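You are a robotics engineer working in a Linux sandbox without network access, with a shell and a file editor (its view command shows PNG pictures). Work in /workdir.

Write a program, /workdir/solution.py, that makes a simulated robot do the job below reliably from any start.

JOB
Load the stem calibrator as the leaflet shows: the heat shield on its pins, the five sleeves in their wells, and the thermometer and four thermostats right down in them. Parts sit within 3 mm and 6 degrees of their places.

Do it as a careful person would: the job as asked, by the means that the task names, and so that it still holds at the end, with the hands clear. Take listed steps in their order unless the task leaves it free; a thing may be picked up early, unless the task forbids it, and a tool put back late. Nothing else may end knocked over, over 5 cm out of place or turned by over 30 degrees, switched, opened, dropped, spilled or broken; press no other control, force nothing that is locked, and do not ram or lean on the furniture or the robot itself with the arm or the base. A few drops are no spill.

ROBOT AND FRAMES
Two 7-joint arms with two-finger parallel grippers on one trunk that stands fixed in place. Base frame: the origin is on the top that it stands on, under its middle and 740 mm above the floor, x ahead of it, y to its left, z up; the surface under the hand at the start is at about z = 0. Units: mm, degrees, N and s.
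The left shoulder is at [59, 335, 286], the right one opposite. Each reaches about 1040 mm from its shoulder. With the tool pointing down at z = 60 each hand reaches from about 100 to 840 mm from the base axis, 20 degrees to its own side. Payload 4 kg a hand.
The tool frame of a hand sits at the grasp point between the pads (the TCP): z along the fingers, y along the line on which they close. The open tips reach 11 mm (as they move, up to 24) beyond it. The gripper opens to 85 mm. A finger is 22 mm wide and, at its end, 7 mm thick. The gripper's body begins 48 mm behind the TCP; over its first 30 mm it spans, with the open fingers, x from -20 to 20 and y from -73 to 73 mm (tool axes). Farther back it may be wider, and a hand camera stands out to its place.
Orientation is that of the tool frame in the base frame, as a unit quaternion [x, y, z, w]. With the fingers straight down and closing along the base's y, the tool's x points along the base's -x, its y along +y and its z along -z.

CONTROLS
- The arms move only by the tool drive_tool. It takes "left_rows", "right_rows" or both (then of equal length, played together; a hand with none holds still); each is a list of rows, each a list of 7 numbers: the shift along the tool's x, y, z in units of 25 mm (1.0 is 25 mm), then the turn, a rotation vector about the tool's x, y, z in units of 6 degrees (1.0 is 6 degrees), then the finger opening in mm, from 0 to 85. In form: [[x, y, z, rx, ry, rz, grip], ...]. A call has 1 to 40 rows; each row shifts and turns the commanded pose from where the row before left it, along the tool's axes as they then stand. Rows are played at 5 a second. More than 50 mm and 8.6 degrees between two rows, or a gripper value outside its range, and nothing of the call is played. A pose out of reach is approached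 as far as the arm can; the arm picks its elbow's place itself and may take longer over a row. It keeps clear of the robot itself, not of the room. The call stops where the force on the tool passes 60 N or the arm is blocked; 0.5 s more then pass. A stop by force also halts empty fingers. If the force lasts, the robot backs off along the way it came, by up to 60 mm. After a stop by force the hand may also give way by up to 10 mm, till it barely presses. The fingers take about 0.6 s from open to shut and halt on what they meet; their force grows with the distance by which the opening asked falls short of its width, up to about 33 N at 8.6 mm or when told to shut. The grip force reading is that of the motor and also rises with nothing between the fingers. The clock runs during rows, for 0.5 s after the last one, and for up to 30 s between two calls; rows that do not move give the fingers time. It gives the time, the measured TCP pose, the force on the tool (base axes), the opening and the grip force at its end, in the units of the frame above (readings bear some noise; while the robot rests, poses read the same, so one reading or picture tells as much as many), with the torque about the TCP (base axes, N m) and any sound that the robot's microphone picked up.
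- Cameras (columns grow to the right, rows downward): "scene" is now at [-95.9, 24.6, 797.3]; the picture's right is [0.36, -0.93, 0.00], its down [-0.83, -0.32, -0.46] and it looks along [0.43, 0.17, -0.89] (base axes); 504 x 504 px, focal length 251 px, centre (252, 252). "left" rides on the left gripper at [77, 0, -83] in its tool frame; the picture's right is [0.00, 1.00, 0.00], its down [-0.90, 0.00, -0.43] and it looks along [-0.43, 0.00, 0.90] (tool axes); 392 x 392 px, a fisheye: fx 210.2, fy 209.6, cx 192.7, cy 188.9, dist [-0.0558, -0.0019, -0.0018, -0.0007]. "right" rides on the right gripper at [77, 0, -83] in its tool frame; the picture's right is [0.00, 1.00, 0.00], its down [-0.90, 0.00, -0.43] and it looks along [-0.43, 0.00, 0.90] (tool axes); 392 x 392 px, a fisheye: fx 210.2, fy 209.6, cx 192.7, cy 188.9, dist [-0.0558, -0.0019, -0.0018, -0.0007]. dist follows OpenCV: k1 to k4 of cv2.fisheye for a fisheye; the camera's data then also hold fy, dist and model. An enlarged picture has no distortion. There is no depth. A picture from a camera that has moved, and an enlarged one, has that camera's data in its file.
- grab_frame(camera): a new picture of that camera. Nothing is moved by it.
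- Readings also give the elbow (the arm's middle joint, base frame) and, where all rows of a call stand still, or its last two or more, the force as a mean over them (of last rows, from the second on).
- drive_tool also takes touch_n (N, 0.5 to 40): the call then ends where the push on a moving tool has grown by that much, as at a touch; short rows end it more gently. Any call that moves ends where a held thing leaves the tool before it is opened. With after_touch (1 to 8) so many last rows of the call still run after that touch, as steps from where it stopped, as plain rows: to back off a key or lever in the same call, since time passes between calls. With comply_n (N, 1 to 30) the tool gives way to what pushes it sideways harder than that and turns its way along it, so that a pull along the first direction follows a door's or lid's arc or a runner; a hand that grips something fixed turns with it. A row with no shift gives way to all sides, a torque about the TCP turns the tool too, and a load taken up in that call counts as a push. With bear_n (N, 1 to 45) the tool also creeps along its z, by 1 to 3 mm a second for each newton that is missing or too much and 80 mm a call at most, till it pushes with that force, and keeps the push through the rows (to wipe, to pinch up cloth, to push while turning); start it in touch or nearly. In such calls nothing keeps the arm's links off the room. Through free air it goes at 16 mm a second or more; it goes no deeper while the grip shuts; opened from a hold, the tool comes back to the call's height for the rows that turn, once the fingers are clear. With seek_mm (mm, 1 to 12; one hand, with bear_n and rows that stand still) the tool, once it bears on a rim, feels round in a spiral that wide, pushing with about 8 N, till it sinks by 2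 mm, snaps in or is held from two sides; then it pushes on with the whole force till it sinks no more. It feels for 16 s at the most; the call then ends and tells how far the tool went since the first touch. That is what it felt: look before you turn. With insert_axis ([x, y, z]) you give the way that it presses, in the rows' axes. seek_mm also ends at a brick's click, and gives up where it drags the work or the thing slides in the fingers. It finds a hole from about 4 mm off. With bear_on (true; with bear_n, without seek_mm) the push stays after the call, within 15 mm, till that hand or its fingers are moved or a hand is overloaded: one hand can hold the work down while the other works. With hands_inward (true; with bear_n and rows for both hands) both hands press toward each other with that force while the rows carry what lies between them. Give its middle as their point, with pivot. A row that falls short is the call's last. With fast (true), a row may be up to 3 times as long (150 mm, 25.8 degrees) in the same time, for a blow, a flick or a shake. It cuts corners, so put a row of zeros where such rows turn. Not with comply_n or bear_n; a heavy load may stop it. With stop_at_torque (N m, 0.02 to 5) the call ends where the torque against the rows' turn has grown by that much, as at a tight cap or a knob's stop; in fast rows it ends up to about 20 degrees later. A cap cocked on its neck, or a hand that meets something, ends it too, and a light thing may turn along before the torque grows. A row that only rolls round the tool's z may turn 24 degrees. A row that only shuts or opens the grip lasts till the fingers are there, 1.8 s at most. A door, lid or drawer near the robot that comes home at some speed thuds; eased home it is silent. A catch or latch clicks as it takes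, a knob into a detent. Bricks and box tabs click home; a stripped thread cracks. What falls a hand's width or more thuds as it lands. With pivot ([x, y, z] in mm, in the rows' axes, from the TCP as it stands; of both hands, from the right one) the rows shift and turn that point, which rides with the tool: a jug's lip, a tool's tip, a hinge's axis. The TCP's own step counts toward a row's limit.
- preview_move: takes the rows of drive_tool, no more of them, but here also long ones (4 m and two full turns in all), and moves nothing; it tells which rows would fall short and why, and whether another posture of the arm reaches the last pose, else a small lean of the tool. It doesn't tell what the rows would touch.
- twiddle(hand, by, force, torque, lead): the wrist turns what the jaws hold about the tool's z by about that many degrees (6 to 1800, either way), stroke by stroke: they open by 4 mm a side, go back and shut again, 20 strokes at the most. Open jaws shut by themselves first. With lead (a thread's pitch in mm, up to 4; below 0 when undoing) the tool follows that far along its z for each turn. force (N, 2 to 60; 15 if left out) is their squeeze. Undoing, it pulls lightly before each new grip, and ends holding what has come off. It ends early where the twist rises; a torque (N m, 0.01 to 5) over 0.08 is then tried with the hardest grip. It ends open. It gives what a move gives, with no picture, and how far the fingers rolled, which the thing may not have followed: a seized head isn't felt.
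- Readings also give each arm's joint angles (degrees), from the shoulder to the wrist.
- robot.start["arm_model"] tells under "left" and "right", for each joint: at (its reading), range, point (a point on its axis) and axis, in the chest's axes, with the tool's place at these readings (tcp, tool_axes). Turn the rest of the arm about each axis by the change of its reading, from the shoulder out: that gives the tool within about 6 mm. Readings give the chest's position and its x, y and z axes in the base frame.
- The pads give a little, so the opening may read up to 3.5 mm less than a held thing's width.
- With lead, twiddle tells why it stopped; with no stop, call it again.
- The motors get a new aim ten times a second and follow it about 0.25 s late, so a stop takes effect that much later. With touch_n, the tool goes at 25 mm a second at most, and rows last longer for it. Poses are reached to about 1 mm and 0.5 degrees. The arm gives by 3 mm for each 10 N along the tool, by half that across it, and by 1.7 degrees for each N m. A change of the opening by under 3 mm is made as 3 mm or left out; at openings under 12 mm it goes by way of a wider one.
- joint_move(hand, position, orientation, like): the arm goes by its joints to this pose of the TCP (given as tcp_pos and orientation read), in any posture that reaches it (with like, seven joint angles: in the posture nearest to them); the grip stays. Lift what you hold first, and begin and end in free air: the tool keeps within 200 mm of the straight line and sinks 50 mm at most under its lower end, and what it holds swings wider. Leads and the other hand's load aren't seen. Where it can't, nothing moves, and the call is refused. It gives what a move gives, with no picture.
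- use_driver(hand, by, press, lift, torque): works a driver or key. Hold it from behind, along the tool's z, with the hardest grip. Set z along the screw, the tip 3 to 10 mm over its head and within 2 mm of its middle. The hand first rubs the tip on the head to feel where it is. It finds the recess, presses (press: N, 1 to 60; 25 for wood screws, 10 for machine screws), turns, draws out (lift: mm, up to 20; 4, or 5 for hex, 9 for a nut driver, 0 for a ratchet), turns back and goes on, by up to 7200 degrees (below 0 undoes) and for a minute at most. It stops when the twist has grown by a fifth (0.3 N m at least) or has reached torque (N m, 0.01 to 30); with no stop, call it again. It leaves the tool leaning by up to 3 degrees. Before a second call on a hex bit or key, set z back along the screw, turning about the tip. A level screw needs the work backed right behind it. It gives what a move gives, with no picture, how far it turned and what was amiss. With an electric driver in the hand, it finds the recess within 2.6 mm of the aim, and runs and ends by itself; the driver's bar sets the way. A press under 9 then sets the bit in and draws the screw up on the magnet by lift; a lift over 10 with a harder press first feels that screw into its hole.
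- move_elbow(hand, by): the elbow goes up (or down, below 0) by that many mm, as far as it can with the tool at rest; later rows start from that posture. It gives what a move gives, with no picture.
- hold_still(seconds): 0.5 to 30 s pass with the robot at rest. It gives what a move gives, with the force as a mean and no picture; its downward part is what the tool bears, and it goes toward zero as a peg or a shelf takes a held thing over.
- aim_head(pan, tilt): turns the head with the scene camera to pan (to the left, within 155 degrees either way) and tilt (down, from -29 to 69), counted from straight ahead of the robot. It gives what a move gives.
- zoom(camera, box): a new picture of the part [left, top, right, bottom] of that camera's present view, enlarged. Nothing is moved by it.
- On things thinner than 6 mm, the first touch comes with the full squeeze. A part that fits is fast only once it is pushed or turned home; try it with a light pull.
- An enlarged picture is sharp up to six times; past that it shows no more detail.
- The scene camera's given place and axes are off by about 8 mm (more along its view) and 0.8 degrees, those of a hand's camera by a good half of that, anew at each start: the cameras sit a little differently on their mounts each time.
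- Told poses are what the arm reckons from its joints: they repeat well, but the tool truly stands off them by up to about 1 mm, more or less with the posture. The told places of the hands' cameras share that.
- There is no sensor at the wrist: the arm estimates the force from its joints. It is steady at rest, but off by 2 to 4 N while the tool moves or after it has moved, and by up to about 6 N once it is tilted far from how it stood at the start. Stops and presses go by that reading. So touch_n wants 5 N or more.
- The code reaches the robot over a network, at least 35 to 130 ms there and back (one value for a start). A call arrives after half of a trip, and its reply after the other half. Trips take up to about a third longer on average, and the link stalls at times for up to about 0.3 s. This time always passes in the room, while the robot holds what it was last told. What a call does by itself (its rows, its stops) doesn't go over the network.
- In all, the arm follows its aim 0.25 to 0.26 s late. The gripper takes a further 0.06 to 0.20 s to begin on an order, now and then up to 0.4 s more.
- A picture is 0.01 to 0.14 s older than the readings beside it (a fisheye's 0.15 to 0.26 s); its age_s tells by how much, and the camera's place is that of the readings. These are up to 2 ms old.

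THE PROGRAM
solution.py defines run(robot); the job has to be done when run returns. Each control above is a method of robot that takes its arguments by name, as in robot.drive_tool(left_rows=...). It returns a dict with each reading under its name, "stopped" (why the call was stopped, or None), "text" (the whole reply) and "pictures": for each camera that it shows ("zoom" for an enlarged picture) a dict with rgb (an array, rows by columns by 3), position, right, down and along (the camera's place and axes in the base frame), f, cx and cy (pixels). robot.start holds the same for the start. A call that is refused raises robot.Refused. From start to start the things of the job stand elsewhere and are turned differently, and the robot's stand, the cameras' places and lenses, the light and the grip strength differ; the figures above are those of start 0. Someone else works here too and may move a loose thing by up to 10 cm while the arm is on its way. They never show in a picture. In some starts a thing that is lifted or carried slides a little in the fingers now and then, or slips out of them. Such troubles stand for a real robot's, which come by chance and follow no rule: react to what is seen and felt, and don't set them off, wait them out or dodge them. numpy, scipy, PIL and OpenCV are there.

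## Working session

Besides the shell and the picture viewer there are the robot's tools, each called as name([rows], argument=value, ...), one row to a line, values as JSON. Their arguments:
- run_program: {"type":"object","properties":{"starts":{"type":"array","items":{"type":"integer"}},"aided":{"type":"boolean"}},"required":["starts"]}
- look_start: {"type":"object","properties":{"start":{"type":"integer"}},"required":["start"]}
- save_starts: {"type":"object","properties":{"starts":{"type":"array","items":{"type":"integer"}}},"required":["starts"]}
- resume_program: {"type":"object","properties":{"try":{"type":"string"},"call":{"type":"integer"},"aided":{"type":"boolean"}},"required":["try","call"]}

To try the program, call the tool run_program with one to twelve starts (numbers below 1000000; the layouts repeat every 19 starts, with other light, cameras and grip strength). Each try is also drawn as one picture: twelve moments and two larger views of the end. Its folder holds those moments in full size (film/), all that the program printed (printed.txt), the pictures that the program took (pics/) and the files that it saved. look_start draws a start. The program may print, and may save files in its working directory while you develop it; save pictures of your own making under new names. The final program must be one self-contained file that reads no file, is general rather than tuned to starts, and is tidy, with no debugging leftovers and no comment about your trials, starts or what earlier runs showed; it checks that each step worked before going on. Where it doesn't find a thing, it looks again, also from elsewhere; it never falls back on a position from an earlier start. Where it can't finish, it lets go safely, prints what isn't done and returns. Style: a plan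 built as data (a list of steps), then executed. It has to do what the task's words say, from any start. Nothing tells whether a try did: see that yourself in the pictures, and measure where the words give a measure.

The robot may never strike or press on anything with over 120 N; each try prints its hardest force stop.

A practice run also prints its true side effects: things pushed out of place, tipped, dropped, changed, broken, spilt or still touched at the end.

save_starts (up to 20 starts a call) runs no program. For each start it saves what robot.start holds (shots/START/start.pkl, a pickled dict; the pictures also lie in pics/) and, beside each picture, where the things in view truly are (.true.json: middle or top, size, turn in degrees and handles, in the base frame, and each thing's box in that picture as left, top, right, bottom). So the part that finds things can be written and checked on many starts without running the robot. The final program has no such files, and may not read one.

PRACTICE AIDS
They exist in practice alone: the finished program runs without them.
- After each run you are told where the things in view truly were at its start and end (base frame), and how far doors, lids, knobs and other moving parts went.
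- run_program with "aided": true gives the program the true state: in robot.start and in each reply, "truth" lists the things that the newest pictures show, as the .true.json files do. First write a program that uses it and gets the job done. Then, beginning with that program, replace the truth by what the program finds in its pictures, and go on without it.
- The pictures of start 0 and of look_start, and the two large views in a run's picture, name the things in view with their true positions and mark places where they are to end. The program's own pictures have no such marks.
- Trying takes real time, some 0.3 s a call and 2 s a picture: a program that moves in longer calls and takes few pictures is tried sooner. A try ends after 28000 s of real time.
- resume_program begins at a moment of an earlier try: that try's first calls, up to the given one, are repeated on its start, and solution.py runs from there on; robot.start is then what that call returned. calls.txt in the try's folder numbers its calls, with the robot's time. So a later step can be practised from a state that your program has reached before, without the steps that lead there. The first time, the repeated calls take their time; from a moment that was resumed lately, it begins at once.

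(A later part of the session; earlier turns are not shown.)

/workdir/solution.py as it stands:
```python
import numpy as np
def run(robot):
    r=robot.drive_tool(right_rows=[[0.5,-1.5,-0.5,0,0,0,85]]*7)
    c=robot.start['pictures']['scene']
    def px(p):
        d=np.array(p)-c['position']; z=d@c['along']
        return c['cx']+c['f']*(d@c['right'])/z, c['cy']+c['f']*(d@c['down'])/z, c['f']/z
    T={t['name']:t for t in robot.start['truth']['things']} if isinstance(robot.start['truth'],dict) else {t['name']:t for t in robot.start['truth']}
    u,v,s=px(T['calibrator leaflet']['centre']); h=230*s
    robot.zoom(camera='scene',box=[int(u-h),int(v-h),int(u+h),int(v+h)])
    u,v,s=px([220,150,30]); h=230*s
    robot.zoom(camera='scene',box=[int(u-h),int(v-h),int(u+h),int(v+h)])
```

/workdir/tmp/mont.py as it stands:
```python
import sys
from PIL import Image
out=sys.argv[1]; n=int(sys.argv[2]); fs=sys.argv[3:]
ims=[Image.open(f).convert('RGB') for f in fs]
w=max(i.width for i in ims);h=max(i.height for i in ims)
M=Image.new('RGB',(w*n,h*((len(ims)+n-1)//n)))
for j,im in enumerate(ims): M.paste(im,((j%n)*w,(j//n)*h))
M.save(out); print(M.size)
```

View /workdir/tmp/a.png

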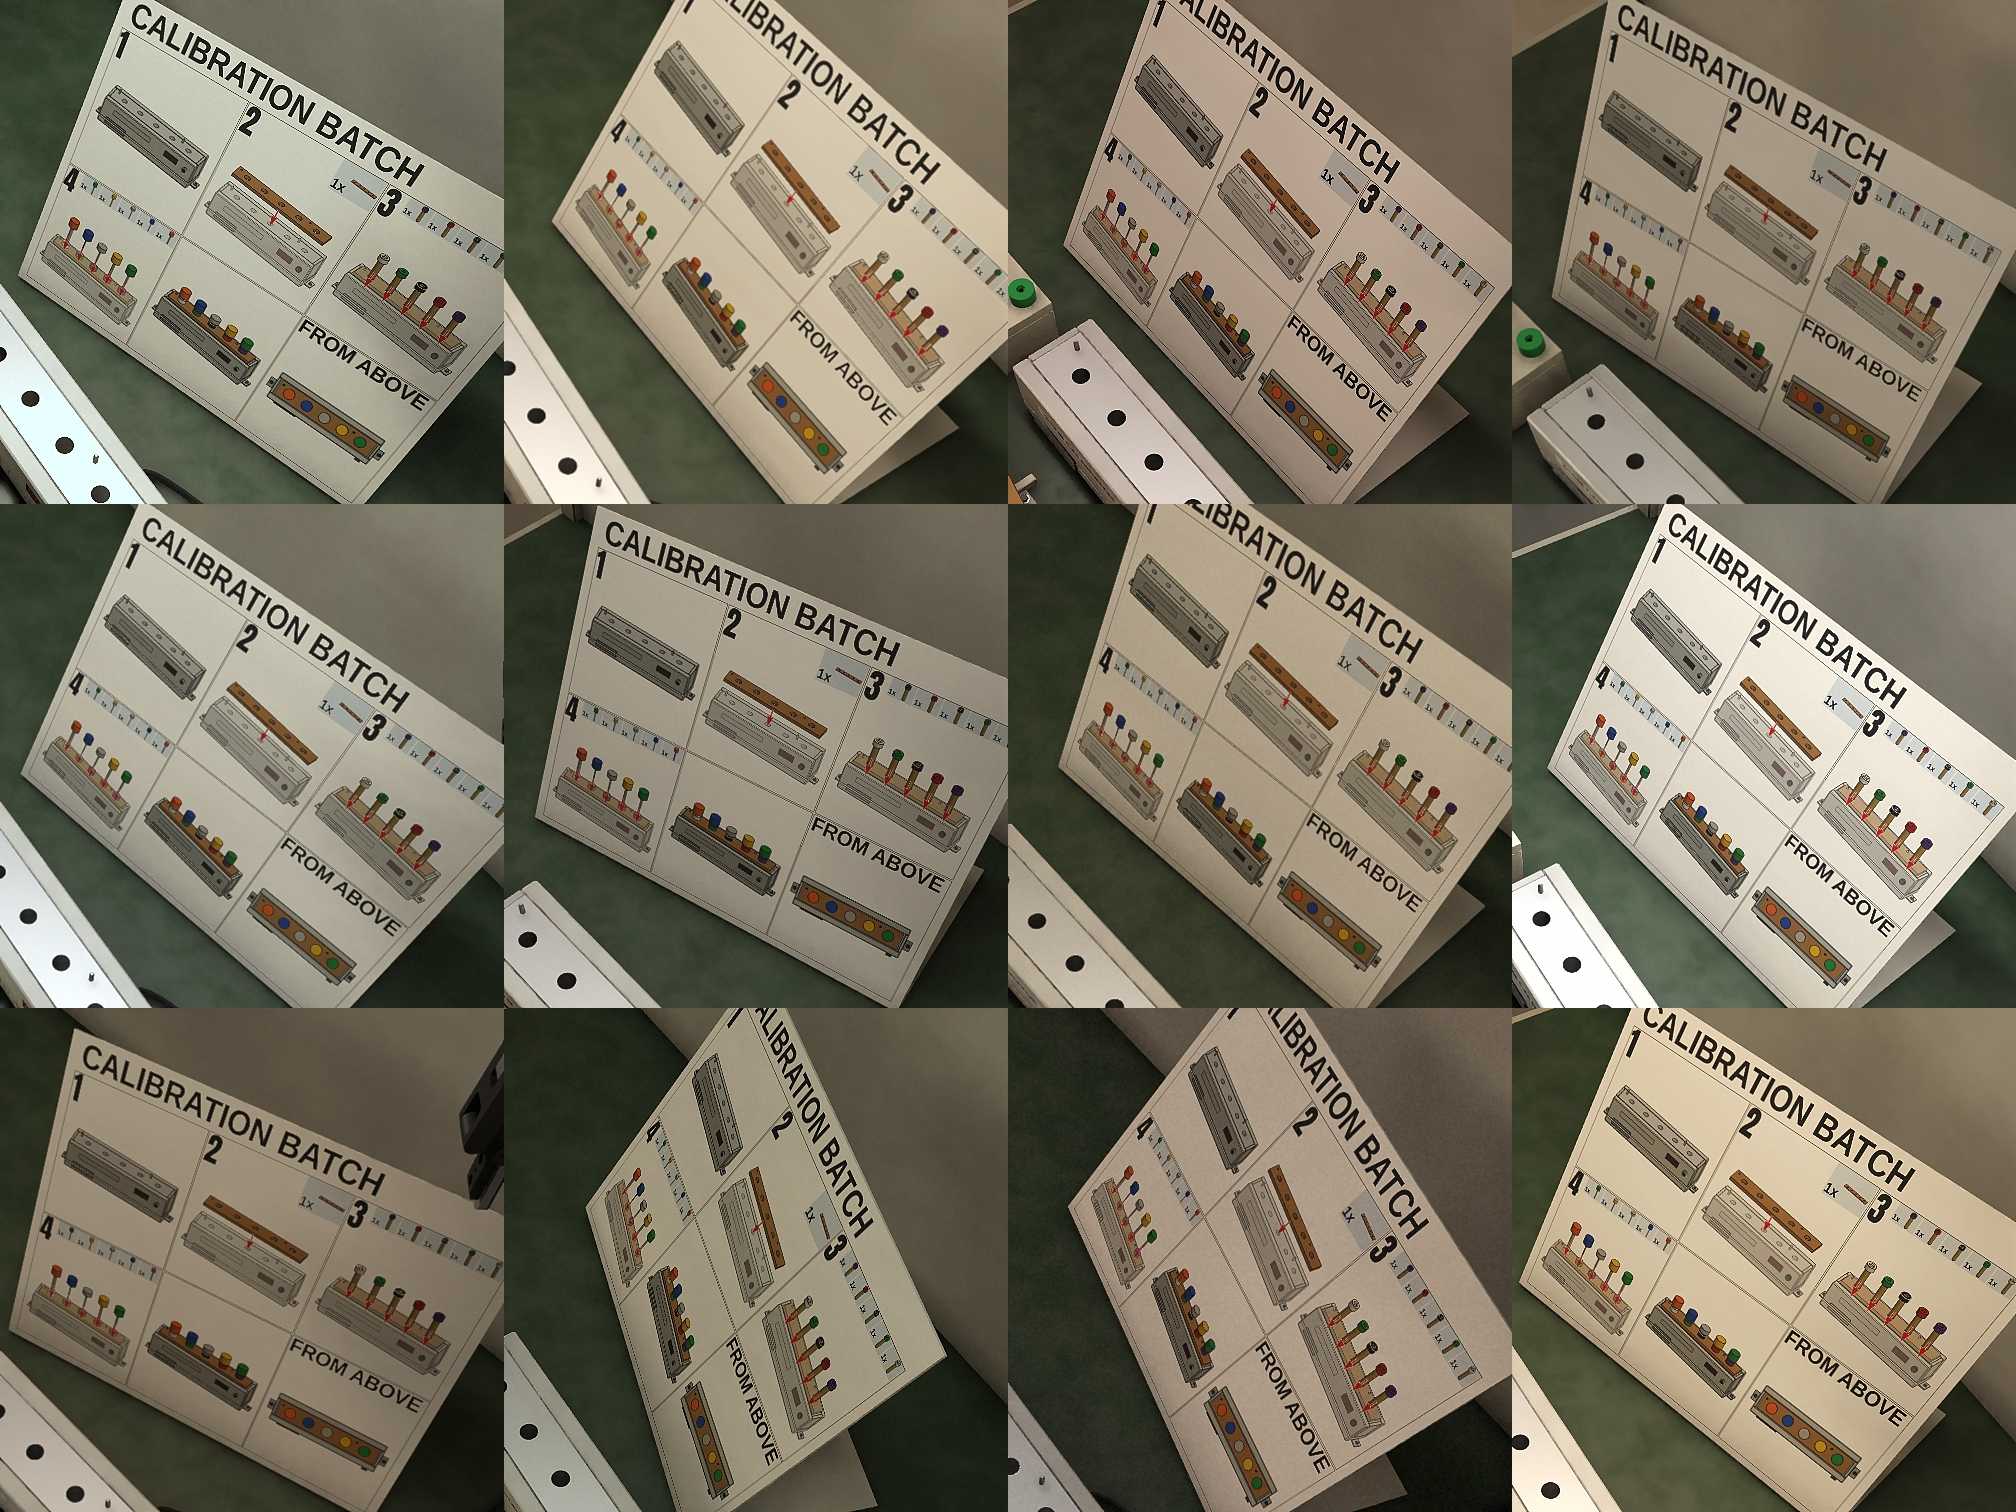

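View /workdir/tmp/b.png

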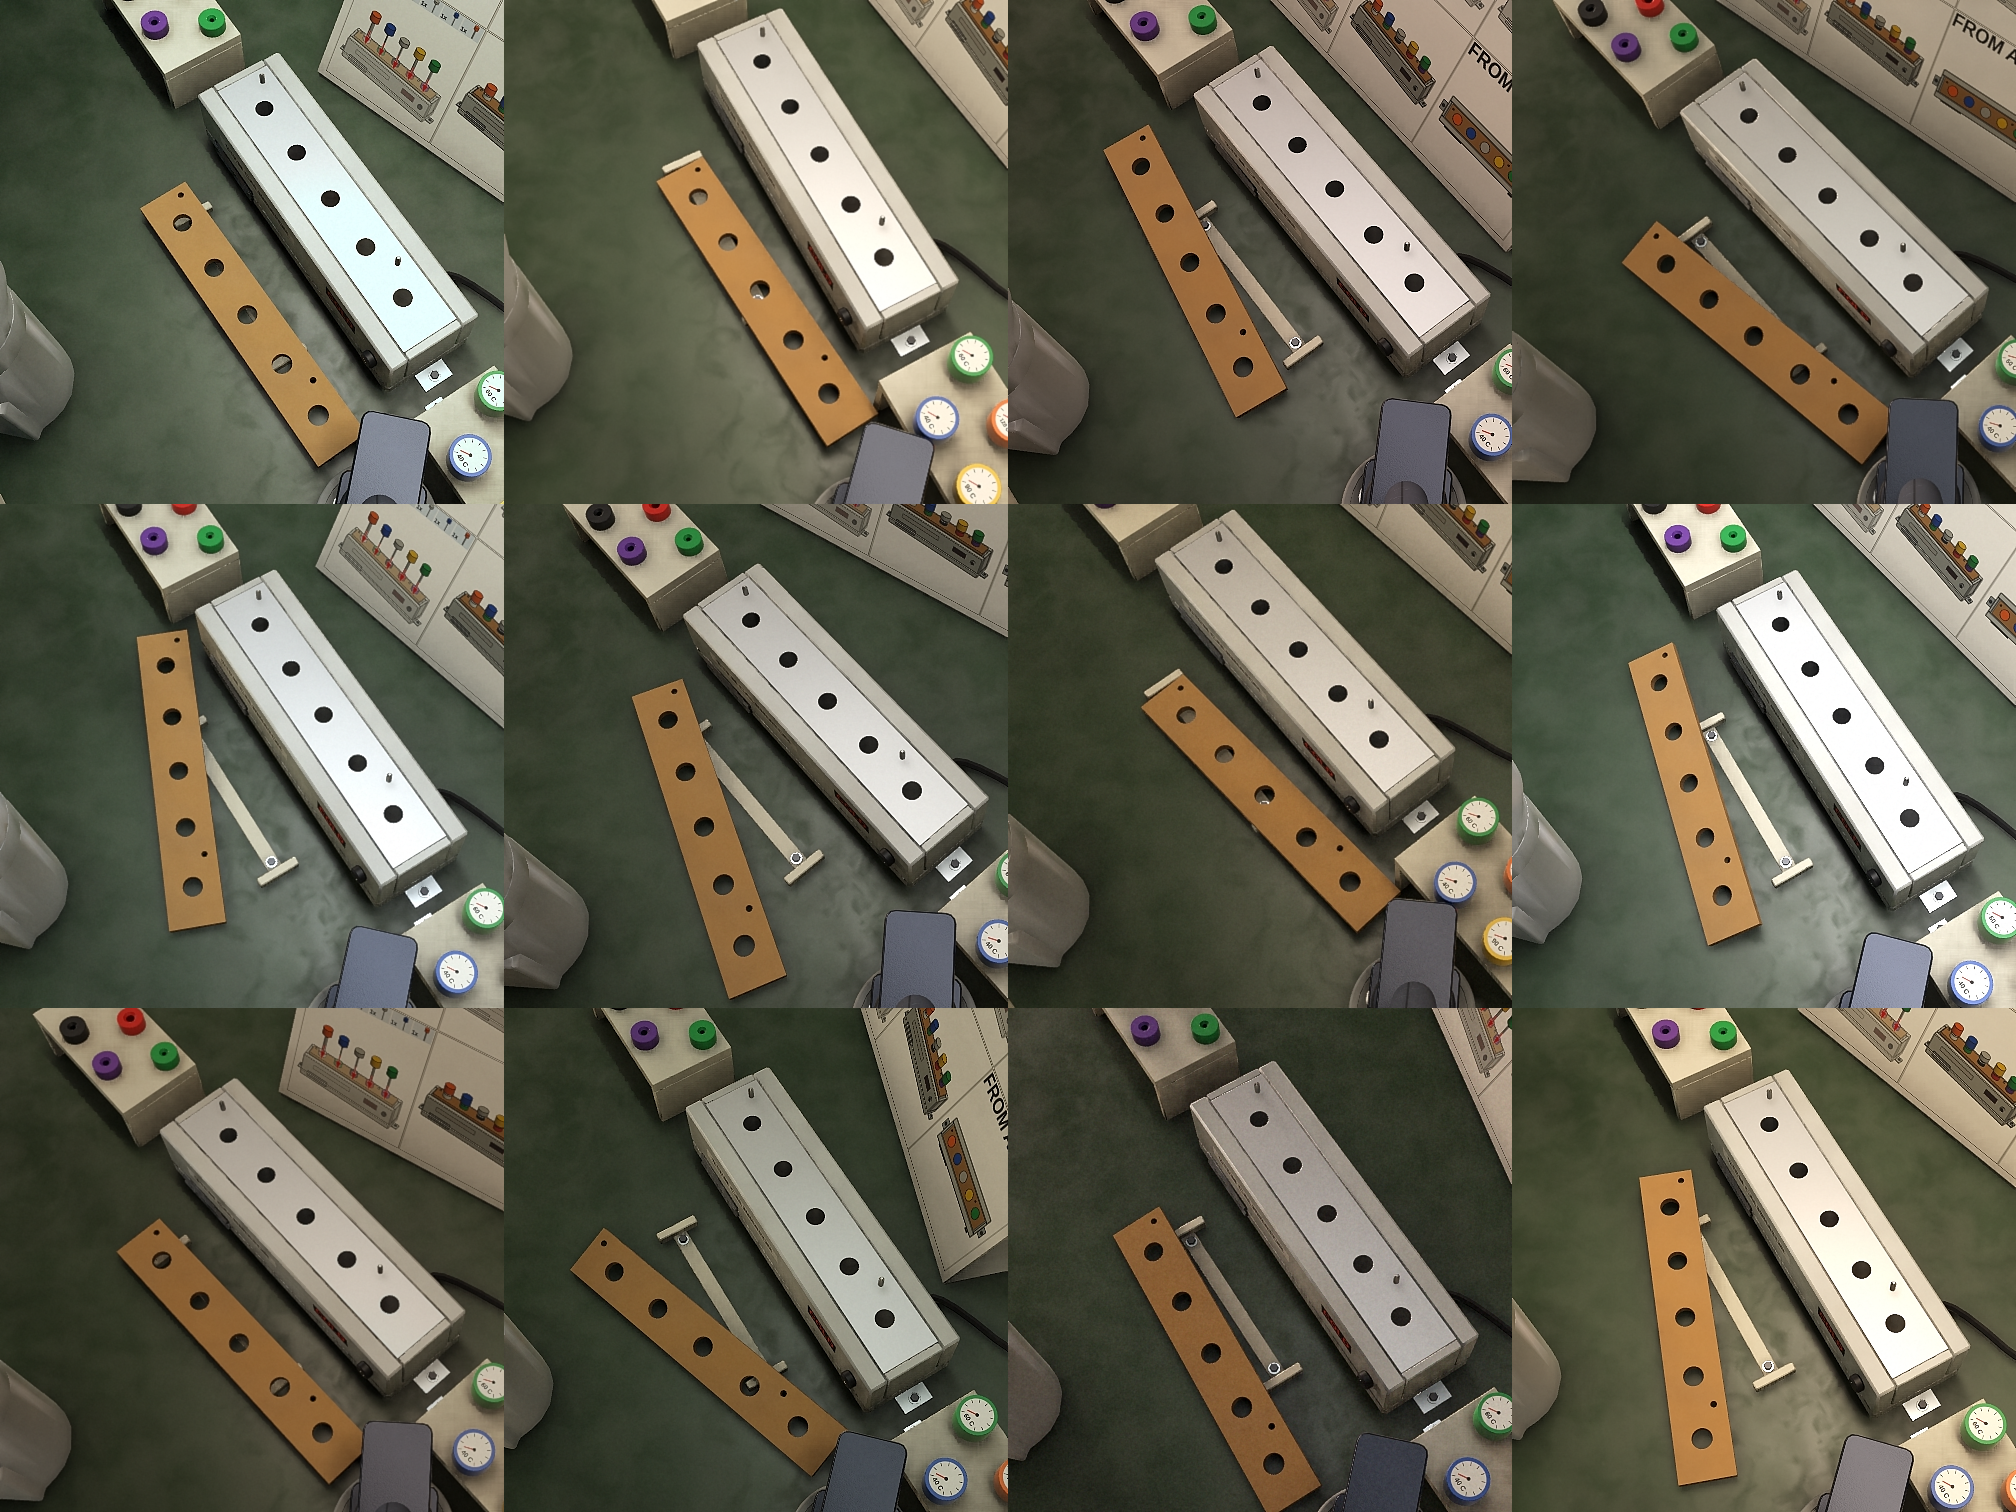

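```bash
mkdir -p /workdir/dev; cd /workdir; cat > dev/lib0.py <<'E'
import numpy as np, pickle
from scipy.spatial.transform import Rotation as Rot
def down(yaw, rx=0, ry=0):
    return Rot.from_euler('z',yaw,degrees=True).as_matrix()@np.diag([-1.,1,-1])@Rot.from_rotvec(np.radians([rx,ry,0])).as_matrix()
class Bot:
    def __init__(s,robot):
        s.r=robot; s.last=robot.start; s.grip={'left':85,'right':85}; s.log=[]
    def pose(s,h):
        return np.array(s.last[h+'_tcp_pos'],float),Rot.from_quat(s.last[h+'_orientation']).as_matrix()
    def rows(s,h,p,R,g,step=40,turn=8):
        p0,R0=s.pose(h); rv=Rot.from_matrix(R0.T@R).as_rotvec()
        n=int(max(1,np.ceil(np.linalg.norm(p-p0)/step),np.ceil(np.degrees(np.linalg.norm(rv))/turn)))
        out=[]
        for i in range(n):
            Ri=R0@Rot.from_rotvec(rv*i/n).as_matrix()
            out.append([float(x) for x in [*(Ri.T@(p-p0)/n/25),*(np.degrees(rv)/n/6),g]])
        return out
    def go(s,h,p,R,g=None,step=40,turn=8,hold=1,**kw):
        if g is not None: s.grip[h]=g
        rows=s.rows(h,np.array(p,float),R,s.grip[h],step,turn)+[[0]*6+[s.grip[h]]]*hold
        s.last=s.r.drive_tool(**{h+'_rows':rows},**kw)
        q,Q=s.pose(h)
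        print(h,'go',np.round(p,1),'err',np.round(q-p,2),np.round(np.degrees(Rot.from_matrix(Q@R.T).as_rotvec()),2),s.last['stopped'],s.last[h+'_joint angles'],'elbow',s.last[h+'_elbow'],'F',s.last[h+'_wrist_force'],'w',s.last[h+'_gripper_width'],s.last[h+'_grasp_force'],'t',s.last['time'])
        return s.last
    def preview(s,h,p,R):
        r=s.r.preview_move(**{h+'_rows':s.rows(h,np.array(p,float),R,s.grip[h])})
        print('preview',h,p,r['text'])
    def pic(s,cam,box=None,tag=''):
        r=s.r.grab_frame(camera=cam) if box is None else s.r.zoom(camera=cam,box=box)
        p=r['pictures'][cam if box is None else 'zoom']
        s.log.append(dict(tag=tag,cam=cam,box=box,pic=p,last={k:v for k,v in s.last.items() if k not in('pictures',)}))
        return p
    def save(s):
        pickle.dump(s.log,open('log.pkl','wb'))
def truth(r):
    t=r['truth']; t=t['things'] if isinstance(t,dict) else t
    return {x['name']:x for x in t}
E
cat > dev/e1.py <<'E'
def run(robot):
    b=Bot(robot)
    b.go('right',[300,-300,400],down(0))
    b.go('left',[450,330,250],down(-70))
    b.go('left',[450,300,170],down(-135))
    b.pic('left'); z=b.pic('left',[130,70,260,200]); print({k:v for k,v in z.items() if k!='rgb'},z['rgb'].shape)
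    b.go('left',[330,200,170],down(-135))
    b.pic('left'); b.pic('left',[130,70,260,200]);b.pic('left',[160,100,225,165])
    b.go('left',[230,100,170],down(-135))
    b.pic('left'); b.pic('left',[130,70,260,200])
    b.go('left',[120,-30,190],down(-135))
    b.pic('left');b.pic('left',[100,100,290,290])
    for p in [(30,-152),(70,-112),(16,-98),(56,-59),(110,-73)]:
        b.preview('left',[*p,190],down(-135))
        b.preview('left',[*p,93],down(-135))
    b.pic('scene')
    b.go('left',[200,-30,190],down(-135,0,45))
    b.pic('left')
    b.save()
E
cat dev/lib0.py dev/e1.py > solution.py
```

```text
(no output)
```

run_program(starts=[1], aided=true)

```text
start 1: the program ran to its end; ended at 15 s after 28 calls; force stops 0; side effects: none; picture: runs/005_start1/film.png
truly, at the start (base frame, mm): heat shield middle [158.0, 147.0, 14.0], turned -133.0 degrees; green well sleeve middle [426.0, 244.0, 41.0], turned -135.0 degrees; white well sleeve middle [506.0, 323.0, 41.0], turned -135.0 degrees; red well sleeve middle [466.0, 284.0, 41.0], turned -135.0 degrees; black well sleeve middle [452.0, 337.0, 41.0], turned -135.0 degrees; purple well sleeve middle [412.0, 298.0, 41.0], turned -135.0 degrees; reference thermometer middle [30.0, -152.0, 53.0], turned -135.0 degrees; orange stem thermostat middle [70.0, -112.0, 57.0], turned -135.0 degrees; yellow stem thermostat middle [16.0, -98.0, 57.0], turned -135.0 degrees; blue stem thermostat middle [56.0, -59.0, 57.0], turned -135.0 degrees; green stem thermostat middle [110.0, -73.0, 57.0], turned -135.0 degrees; calibrator leaflet middle [423.0, -88.0, 133.0], turned -118.0 degrees
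truly, at the end (base frame, mm): heat shield middle [158.0, 147.0, 14.0], turned -133.0 degrees; green well sleeve middle [426.0, 244.0, 41.0], turned -135.0 degrees; white well sleeve middle [506.0, 323.0, 41.0], turned -135.0 degrees; red well sleeve middle [466.0, 284.0, 41.0], turned -135.0 degrees; black well sleeve middle [452.0, 337.0, 41.0], turned -135.0 degrees; purple well sleeve middle [412.0, 298.0, 41.0], turned -135.0 degrees; reference thermometer middle [30.0, -152.0, 53.0], turned -135.0 degrees; orange stem thermostat middle [70.0, -112.0, 57.0], turned -135.0 degrees; yellow stem thermostat middle [16.0, -98.0, 57.0], turned -135.0 degrees; blue stem thermostat middle [56.0, -59.0, 57.0], turned -135.0 degrees; green stem thermostat middle [110.0, -73.0, 57.0], turned -135.0 degrees; calibrator leaflet middle [423.0, -88.0, 133.0], turned -118.0 degrees
right go [ 300 -300  400] err [-0.2  0.   0.4] [ 0.    0.   -0.11] None [22.9, -10.6, 12.4, 98.5, 2.3, 91.8, 169.3] elbow [-8.1, -365.0, 700.0] F [0.1, 2.7, 0.5] w 85.3 0.0 t 2.7
left go [450 330 250] err [-0.1 -0.4 -0.4] [ 0.07  0.09 -0.21] None [13.6, 14.6, 17.4, 101.1, -4.7, 65.2, -104.6] elbow [167.1, 310.0, 692.0] F [-0.5, 2.9, 0.7] w 85.3 0.0 t 5.2
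left go [450 300 170] err [-0.2  0.6  0.2] [-0.02 -0.26  0.03] None [6.7, 20.4, 3.4, 109.2, -1.5, 50.2, -47.6] elbow [207.0, 318.0, 680.0] F [0.6, 2.3, -0.2] w 85.3 0.1 t 7.8
{'position': array([503.7, 356. , 253.8]), 'right': array([ 0.7076, -0.7066,  0.0036]), 'down': array([-0.6402, -0.6388,  0.4267]), 'along': array([-0.2992, -0.3042, -0.9044]), 'f': 525.0, 'cx': 188.3, 'cy': 361.9, 'age_s': 0.25} (392, 392, 3)
left go [330 200 170] err [0.1 0.1 0.6] [-0.04  0.11  0.03] None [24.0, 10.4, -1.5, 123.9, 0.2, 45.8, -70.8] elbow [131.0, 304.1, 700.1] F [0.5, 1.2, -0.4] w 85.3 0.0 t 9.4
left go [230 100 170] err [ 0.2 -0.9  0.2] [0.11 0.04 0.03] None [43.9, 9.3, -10.6, 125.8, 2.3, 45.2, -101.2] elbow [111.9, 288.1, 701.0] F [0.3, 3.2, -0.5] w 85.3 0.1 t 11.1
left go [120 -30 190] err [-0.1 -0.2  0.7] [0.11 0.04 0.03] None [66.6, 17.0, -17.3, 110.8, 6.2, 53.2, -131.9] elbow [113.0, 221.1, 689.0] F [0.0, 3.4, -1.8] w 85.3 0.1 t 12.9
preview left [30, -152, 190] every row is in reach
preview left [30, -152, 93] every row is in reach
preview left [70, -112, 190] every row is in reach
preview left [70, -112, 93] every row is in reach
preview left [16, -98, 190] every row is in reach
preview left [16, -98, 93] every row is in reach
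preview left [56, -59, 190] every row is in reach
preview left [56, -59, 93] left hand would fall short: row 4 (row 4: the arm would meet the robot's body; short by 18.0 mm and 0.0 degrees; no clear posture reaches the last pose from here; it does with the tool turned by [21.0, 21.0, 0.0] degrees about the base axes)
preview left [110, -73, 190] every row is in reach
preview left [110, -73, 93] every row is in reach
left go [200 -30 190] err [ 0.8  0.4 -0.5] [-0.3   0.12 -0.19] None [87.8, 40.2, -5.9, 89.2, 31.8, 88.3, -150.4] elbow [76.0, 59.2, 608.0] F [-0.5, 3.9, 0.2] w 85.3 0.0 t 15.4
```

```bash
cd /workdir; ls runs/005_start1 runs/005_start1/pics; python3 tmp/mont.py tmp/a.png 4 $(ls runs/005_start1/pics/*.png | grep -v /000_)
```

```text
runs/005_start1:
calls.txt
film
film.png
log.pkl
pics
printed.txt
solution.py

runs/005_start1/pics:
000_left.json
000_left.png
000_right.json
000_right.png
000_scene.json
000_scene.png
005_left.json
005_left.png
006_zoom.json
006_zoom.png
008_left.json
008_left.png
009_zoom.json
009_zoom.png
010_zoom.json
010_zoom.png
013_left.json
013_left.png
014_zoom.json
014_zoom.png
016_left.json
016_left.png
017_zoom.json
017_zoom.png
028_scene.json
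028_scene.png
030_left.json
030_left.png
(2016, 1512)
```

View /workdir/tmp/a.png

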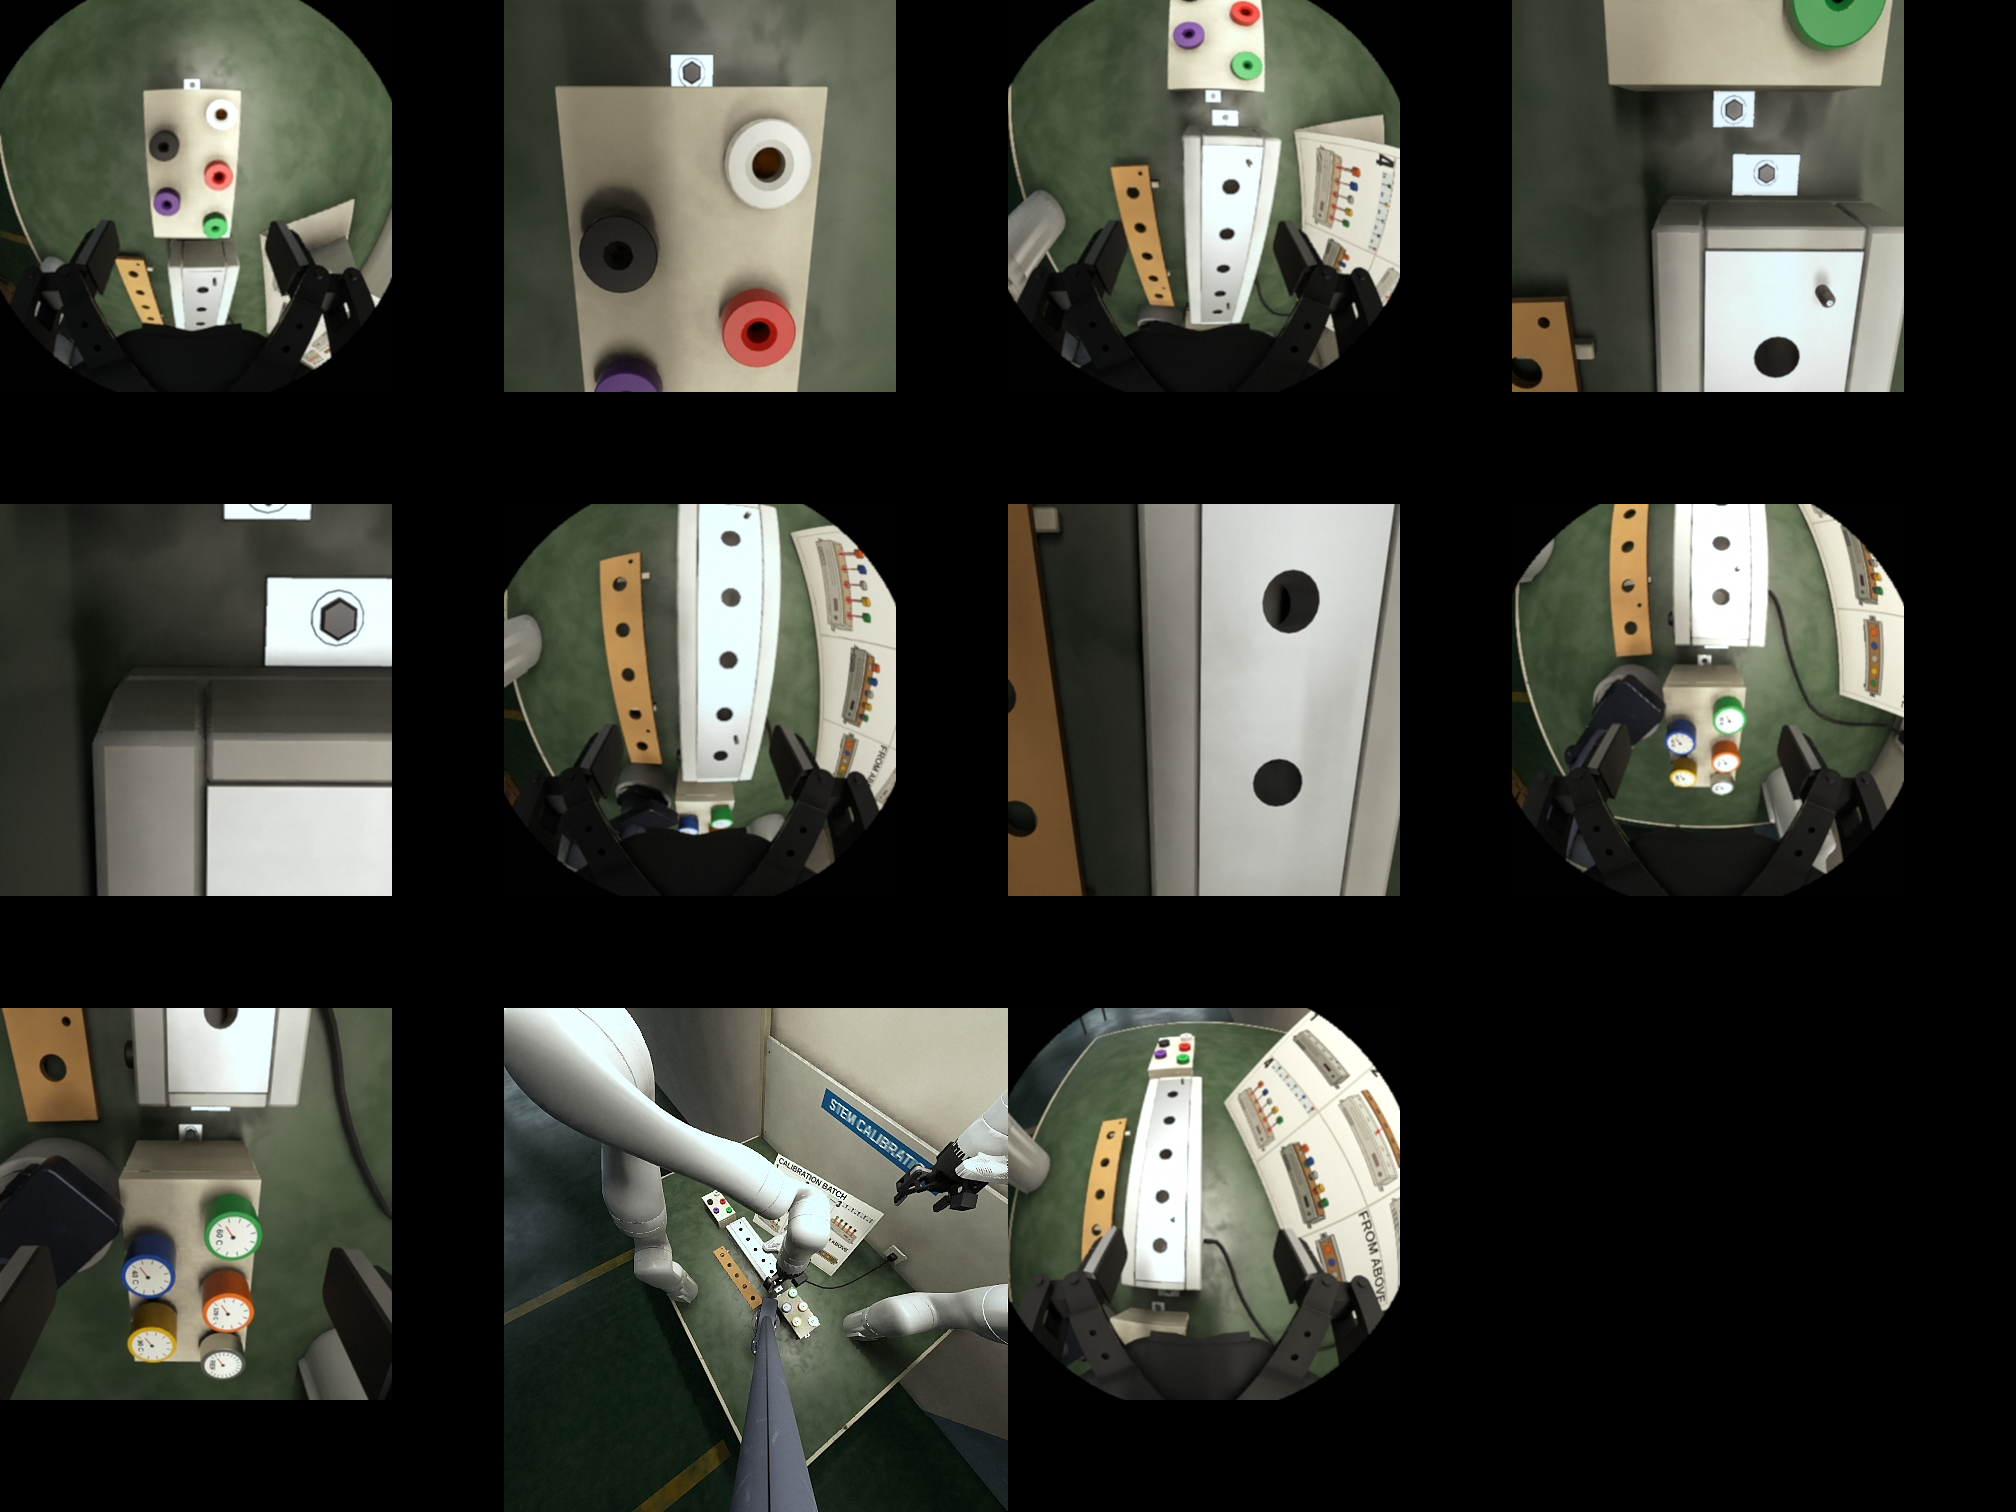

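```bash
cd /workdir; cat >> dev/lib0.py <<'E'
def proj(c,P):
    d=np.asarray(P,float)-c['position']; x,y,z=d@c['right'],d@c['down'],d@c['along']
    if c.get('model')=='fisheye':
        r=np.hypot(x,y)+1e-9; t=np.arctan2(r,z); k=c['dist']; td=t*(1+k[0]*t**2+k[1]*t**4+k[2]*t**6+k[3]*t**8)
        return np.stack([c['cx']+c['f']*td*x/r,c['cy']+c['fy']*td*y/r],-1)
    return np.stack([c['cx']+c['f']*x/z,c['cy']+c['f']*y/z],-1)
def boxat(c,P,rad):
    P=np.array(P,float); u=proj(c,P); h=max(33,rad*c['f']/np.linalg.norm(P-c['position']))
    n=c['rgb'].shape[0]; u=np.clip(u,h,n-h)
    return [int(u[0]-h),int(u[1]-h),int(u[0]-h)+int(2*h),int(u[1]-h)+int(2*h)]
E
cat > dev/e2.py <<'E'
def run(robot):
    b=Bot(robot)
    b.go('right',[300,-300,400],down(0))
    b.go('left',[400,300,250],down(-70))
    W=[np.array([255,115,66])+np.array([1,1,0])*k*39.6 for k in range(-2,3)]
    for yaw,rx,ry,off,h in [(-135,0,0,(20,0),60),(-135,0,0,(20,0),130),(-135,0,0,(-30,30),90),(-135,20,0,(20,0),90),(-135,0,20,(20,0),90),(-90,0,0,(20,0),90),(-45,0,0,(20,0),90),(0,0,0,(20,0),90),(-180,0,0,(20,0),90),(-225,0,0,(20,0),110),(-135,0,0,(20,0),110)]:
        R=down(yaw,rx,ry); p=W[2]-R@[off[0],off[1],h]
        b.go('left',p,R)
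        c=b.pic('left')
        for k in (1,2,3): b.pic('left',boxat(c,W[k],22),tag=f'w{k}')
    for i in range(4): b.go('left',p,R)
    for d in [(0.3,0,0),(0.3,0,0),(0,0.3,0),(0,0.3,0),(0,0,0.3),(-1,0,0),(0,-1,0)]:
        p=p+d; b.go('left',p,R)
    for i in range(3):
        b.last=robot.drive_tool(left_rows=[[0,0,0,0,0,0,85]]); print(b.last['left_tcp_pos'])
    for i in range(6):
        b.last=robot.drive_tool(left_rows=[[0.2/25,0,0,0,0,0,85]]); print(b.last['left_tcp_pos'])
    b.go('left',[120,-30,200],down(-135),g=48)
    for yaw in (-135,-150,-165,-180,-225,-120,-105,-90,-45):
        print(yaw); b.preview('left',[56,-59,93],down(yaw)); b.preview('left',[52,-63,93],down(yaw)); b.preview('left',[91,-23,93],down(yaw))
    b.save()
E
cat dev/lib0.py dev/e2.py > solution.py
```

```text
(no output)
```

run_program(starts=[1], aided=true)

```text
start 1: the program ran to its end; ended at 52 s after 105 calls; force stops 0; side effects: none; picture: runs/006_start1/film.png
truly, at the start (base frame, mm): heat shield middle [158.0, 147.0, 14.0], turned -133.0 degrees; green well sleeve middle [426.0, 244.0, 41.0], turned -135.0 degrees; white well sleeve middle [506.0, 323.0, 41.0], turned -135.0 degrees; red well sleeve middle [466.0, 284.0, 41.0], turned -135.0 degrees; black well sleeve middle [452.0, 337.0, 41.0], turned -135.0 degrees; purple well sleeve middle [412.0, 298.0, 41.0], turned -135.0 degrees; reference thermometer middle [30.0, -152.0, 53.0], turned -135.0 degrees; orange stem thermostat middle [70.0, -112.0, 57.0], turned -135.0 degrees; yellow stem thermostat middle [16.0, -98.0, 57.0], turned -135.0 degrees; blue stem thermostat middle [56.0, -59.0, 57.0], turned -135.0 degrees; green stem thermostat middle [110.0, -73.0, 57.0], turned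 -135.0 degrees; calibrator leaflet middle [423.0, -88.0, 133.0], turned -118.0 degrees
truly, at the end (base frame, mm): heat shield middle [158.0, 147.0, 14.0], turned -133.0 degrees; green well sleeve middle [426.0, 244.0, 41.0], turned -135.0 degrees; white well sleeve middle [506.0, 323.0, 41.0], turned -135.0 degrees; red well sleeve middle [466.0, 284.0, 41.0], turned -135.0 degrees; black well sleeve middle [452.0, 337.0, 41.0], turned -135.0 degrees; purple well sleeve middle [412.0, 298.0, 41.0], turned -135.0 degrees; reference thermometer middle [30.0, -152.0, 53.0], turned -135.0 degrees; orange stem thermostat middle [70.0, -112.0, 57.0], turned -135.0 degrees; yellow stem thermostat middle [16.0, -98.0, 57.0], turned -135.0 degrees; blue stem thermostat middle [56.0, -59.0, 57.0], turned -135.0 degrees; green stem thermostat middle [110.0, -73.0, 57.0], turned -135.0 degrees; calibrator leaflet middle [423.0, -88.0, 133.0], turned -118.0 degrees
 -0.08] None [96.4, 10.9, 52.6, 126.2, -12.0, 47.8, -81.1] elbow [58.0, 245.2, 697.9] F [-0.9, 1.9, -1.8] w 85.3 0.2 t 41.0
left go [240.5 100.5 176.3] err [-0.16  0.04  0.  ] [-0.02 -0.26 -0.08] None [97.1, 10.8, 52.7, 126.2, -11.5, 47.5, -82.0] elbow [57.1, 246.1, 698.0] F [-0.3, 1.4, -0.1] w 85.3 0.1 t 41.9
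[240.3, 100.5, 176.4]
[240.3, 100.5, 176.3]
[240.3, 100.5, 176.3]
[240.3, 100.5, 176.3]
[240.3, 100.5, 176.3]
[240.3, 100.5, 176.3]
[241.5, 100.9, 176.1]
[241.4, 100.8, 176.1]
[241.4, 100.8, 176.1]
left go [120 -30 200] err [-0.2  0.1 -0.1] [0.21 0.09 0.03] None [116.2, 18.3, 46.1, 111.5, -15.7, 56.9, -107.8] elbow [6.0, 204.0, 683.9] F [-0.2, 2.2, -0.5] w 48.3 0.0 t 50.5
-135
preview left [56, -59, 93] every row is in reach
preview left [52, -63, 93] every row is in reach
preview left [91, -23, 93] every row is in reach
-150
preview left [56, -59, 93] every row is in reach
preview left [52, -63, 93] every row is in reach
preview left [91, -23, 93] every row is in reach
-165
preview left [56, -59, 93] every row is in reach
preview left [52, -63, 93] every row is in reach
preview left [91, -23, 93] every row is in reach
-180
preview left [56, -59, 93] every row is in reach
preview left [52, -63, 93] every row is in reach
preview left [91, -23, 93] every row is in reach
-225
preview left [56, -59, 93] every row is in reach
preview left [52, -63, 93] every row is in reach
preview left [91, -23, 93] every row is in reach
-120
preview left [56, -59, 93] every row is in reach
preview left [52, -63, 93] every row is in reach
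preview left [91, -23, 93] every row is in reach
-105
preview left [56, -59, 93] every row is in reach
preview left [52, -63, 93] every row is in reach
preview left [91, -23, 93] every row is in reach
-90
preview left [56, -59, 93] every row is in reach
preview left [52, -63, 93] every row is in reach
preview left [91, -23, 93] every row is in reach
-45
preview left [56, -59, 93] left hand would fall short: row 12 (row 12: the arm would meet the robot's body; short by 10.0 mm and 7.0 degrees; no clear posture reaches the last pose from here; it does with the tool turned by [-11.0, 11.0, 0.0] degrees about the base axes)
preview left [52, -63, 93] left hand would fall short: row 11, 12 (row 11: the arm would meet the robot's body; short by 4.0 mm and 3.0 degrees; no clear posture reaches the last pose from here; it does with the tool turned by [0.0, 15.0, 0.0] degrees about the base axes)
preview left [91, -23, 93] every row is in reach
```

```bash
cd /workdir; cut -c1-210 runs/006_start1/printed.txt | head -30; python3 tmp/mont.py tmp/a.png 4 $(ls runs/006_start1/pics/*.png | grep -v /000_ | head -20)
```

```text
right go [ 300 -300  400] err [-0.2  0.   0.4] [ 0.    0.   -0.11] None [22.9, -10.6, 12.4, 98.5, 2.3, 91.8, 169.3] elbow [-8.1, -365.0, 700.0] F [0.1, 2.7, 0.5] w 85.3 0.0 t 2.7
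left go [400 300 250] err [ 0.1 -0.2 -0.3] [ 0.03 -0.16 -0.21] None [19.6, 8.2, 16.8, 109.2, -2.6, 62.9, -111.6] elbow [120.1, 315.0, 702.0] F [-1.1, 2.3, -0.3] w 85.3 0.0 t 5.2
left go [240.9 100.9 126. ] err [ 0.14 -0.86  0.2 ] [0.06 0.15 0.03] None [45.4, 15.6, -7.2, 129.1, 3.2, 35.6, -100.0] elbow [143.0, 254.0, 691.0] F [0.6, 2.6, 0.0] w 85.3 0.1 t 7.8
left go [240.9 100.9 196. ] err [0.14 0.84 1.  ] [-0.04  0.11  0.18] None [44.1, 6.7, -7.9, 122.3, 1.0, 51.1, -97.7] elbow [98.1, 300.9, 704.0] F [-0.3, 2.2, -1.1] w 85.3 0.0 t 9.1
left go [255.  157.4 156. ] err [ 0.5  -0.03 -0.9 ] [0.   0.   0.03] None [37.3, 7.7, -4.3, 131.6, 0.8, 40.7, -87.3] elbow [107.9, 300.0, 702.9] F [-1.1, 0.8, -0.6] w 85.3 0.0 t 10.4
left go [262.6  79.1 150.6] err [-0.42 -0.49  0.53] [ 0.18 -0.33 -0.21] None [45.7, 28.4, -5.8, 104.8, 1.1, 66.7, -96.7] elbow [203.0, 191.1, 656.0] F [-0.8, 3.2, -1.1] w 85.3 0.1 t 11.9
left go [219.9  79.9 143.7] err [ 0.06 -0.34 -0.53] [-0.08  0.25  0.29] None [79.0, 19.6, 5.3, 122.2, 20.2, 50.0, -133.8] elbow [92.0, 192.1, 682.0] F [0.1, 2.7, -0.6] w 85.3 0.0 t 13.7
left go [255.  95. 156.] err [-0.1  0.2  0.6] [-0.16 -0.   -0.16] None [60.2, 12.4, 12.1, 125.0, -3.9, 42.9, -135.4] elbow [109.9, 252.9, 697.1] F [-1.2, 1.3, -1.8] w 85.3 0.0 t 16.0
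left go [269.1 100.9 156. ] err [ 0.56  0.04 -0.5 ] [-0.11  0.04  0.23] None [65.0, 13.3, 21.2, 124.5, -7.1, 43.2, -174.4] elbow [107.0, 241.9, 694.8] F [-0.7, 2.1, -0.8] w 85.3 0.0 t 18.1
left go [275. 115. 156.] err [-0.5 -0.3  0.3] [ 0.    0.   -0.34] None [105.2, 33.5, 86.9, 126.6, -40.3, 58.6, -174.8] elbow [8.9, 97.9, 632.9] F [-1.0, 0.7, -1.1] w 85.3 0.1 t 20.4
left go [235. 115. 156.] err [-0.1  0.   0. ] [ 0.11 -0.11  0.23] None [89.9, 11.0, 45.5, 130.2, -11.4, 42.6, -36.7] elbow [66.9, 244.9, 698.0] F [0.5, 1.0, -0.6] w 85.3 0.1 t 25.9
left go [240.9 129.1 176. ] err [ 0.44 -0.34  0.8 ] [-0.06  0.15 -0.28] None [81.4, 6.3, 37.5, 128.8, -5.6, 46.5, 5.1] elbow [74.1, 282.0, 704.2] F [-0.6, 1.3, -1.6] w 85.3 0.0 t 28.0
left go [240.9 100.9 176. ] err [-0.36  0.84 -0.6 ] [ 0.26 -0.02  0.03] None [95.2, 10.9, 50.7, 126.1, -11.2, 47.6, -82.4] elbow [60.1, 244.8, 698.1] F [-0.9, 2.3, -1.3] w 85.3 0.1 t 31.4
left go [240.9 100.9 176. ] err [ 0.14 -0.36 -0.6 ] [ 0.26 -0.02 -0.08] None [95.1, 11.0, 50.6, 125.9, -11.3, 47.7, -82.3] elbow [60.1, 244.1, 698.0] F [-1.0, 2.6, -0.5] w 85.3 0.1 t 32.5
left go [240.9 100.9 176. ] err [ 0.04 -0.56  0.5 ] [-0.32 -0.13 -0.08] None [95.1, 10.5, 50.7, 126.2, -11.2, 47.3, -82.3] elbow [59.9, 248.0, 699.0] F [-0.9, 2.7, -1.2] w 85.3 0.1 t 33.4
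left go [240.9 100.9 176. ] err [-0.06  0.54 -0.9 ] [-0.39  0.34  0.54] None [94.4, 10.8, 50.6, 126.3, -12.0, 47.5, -81.6] elbow [61.1, 246.3, 698.2] F [-0.6, 2.0, -0.3] w 85.3 0.1 t 34.4
left go [240.9 100.9 176. ] err [-0.16 -0.36  0.6 ] [ 0.26 -0.02 -0.08] None [95.2, 10.8, 50.6, 125.8, -11.0, 47.9, -82.6] elbow [60.1, 246.1, 697.9] F [-1.2, 1.5, -1.2] w 85.3 0.1 t 35.3
left go [241.2 100.9 176. ] err [0.54 0.04 0.7 ] [ 0.26 -0.02  0.03] None [94.9, 10.9, 50.6, 125.8, -11.1, 47.9, -82.3] elbow [59.9, 245.1, 698.1] F [-1.9, 2.6, -0.9] w 85.3 0.1 t 36.3
left go [241.5 100.9 176. ] err [ 0.34  0.14 -0.5 ] [-0.32 -0.13 -0.08] None [94.8, 10.7, 50.5, 126.2, -11.3, 47.2, -82.0] elbow [60.9, 247.0, 697.9] F [-0.2, 0.8, 0.0] w 85.3 0.0 t 37.2
left go [241.5 101.2 176. ] err [-0.96  0.54 -0.6 ] [ 0.15 -0.06  0.03] None [96.8, 11.2, 52.8, 126.1, -11.7, 47.8, -81.5] elbow [57.9, 243.1, 698.0] F [-0.4, 1.9, -0.4] w 85.3 0.2 t 38.1
left go [241.5 101.5 176. ] err [ 0.44 -0.66  0.3 ] [ 0.15 -0.06  0.03] None [96.6, 11.3, 52.8, 125.8, -11.8, 48.0, -81.4] elbow [58.0, 241.9, 696.9] F [-0.2, 2.1, -1.8] w 85.3 0.1 t 39.1
left go [241.5 101.5 176.3] err [0.14 0.44 0.2 ] [-0.19  0.17 -0.08] None [96.2, 11.0, 52.7, 126.1, -12.1, 47.9, -80.7] elbow [59.1, 245.1, 697.8] F [-1.0, 2.0, -1.4] w 85.3 0.0 t 40.0
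left go [240.5 101.5 176.3] err [-0.26  0.04 -0.1 ] [-0.19  0.17 -0.08] None [96.4, 10.9, 52.6, 126.2, -12.0, 47.8, -81.1] elbow [58.0, 245.2, 697.9] F [-0.9, 1.9, -1.8] w 85.3 0.2 t 41.0
left go [240.5 100.5 176.3] err [-0.16  0.04  0.  ] [-0.02 -0.26 -0.08] None [97.1, 10.8, 52.7, 126.2, -11.5, 47.5, -82.0] elbow [57.1, 246.1, 698.0] F [-0.3, 1.4, -0.1] w 85.3 0.1 t 41.9
[240.3, 100.5, 176.4]
[240.3, 100.5, 176.3]
[240.3, 100.5, 176.3]
[240.3, 100.5, 176.3]
[240.3, 100.5, 176.3]
[240.3, 100.5, 176.3]
(1568, 1960)
```

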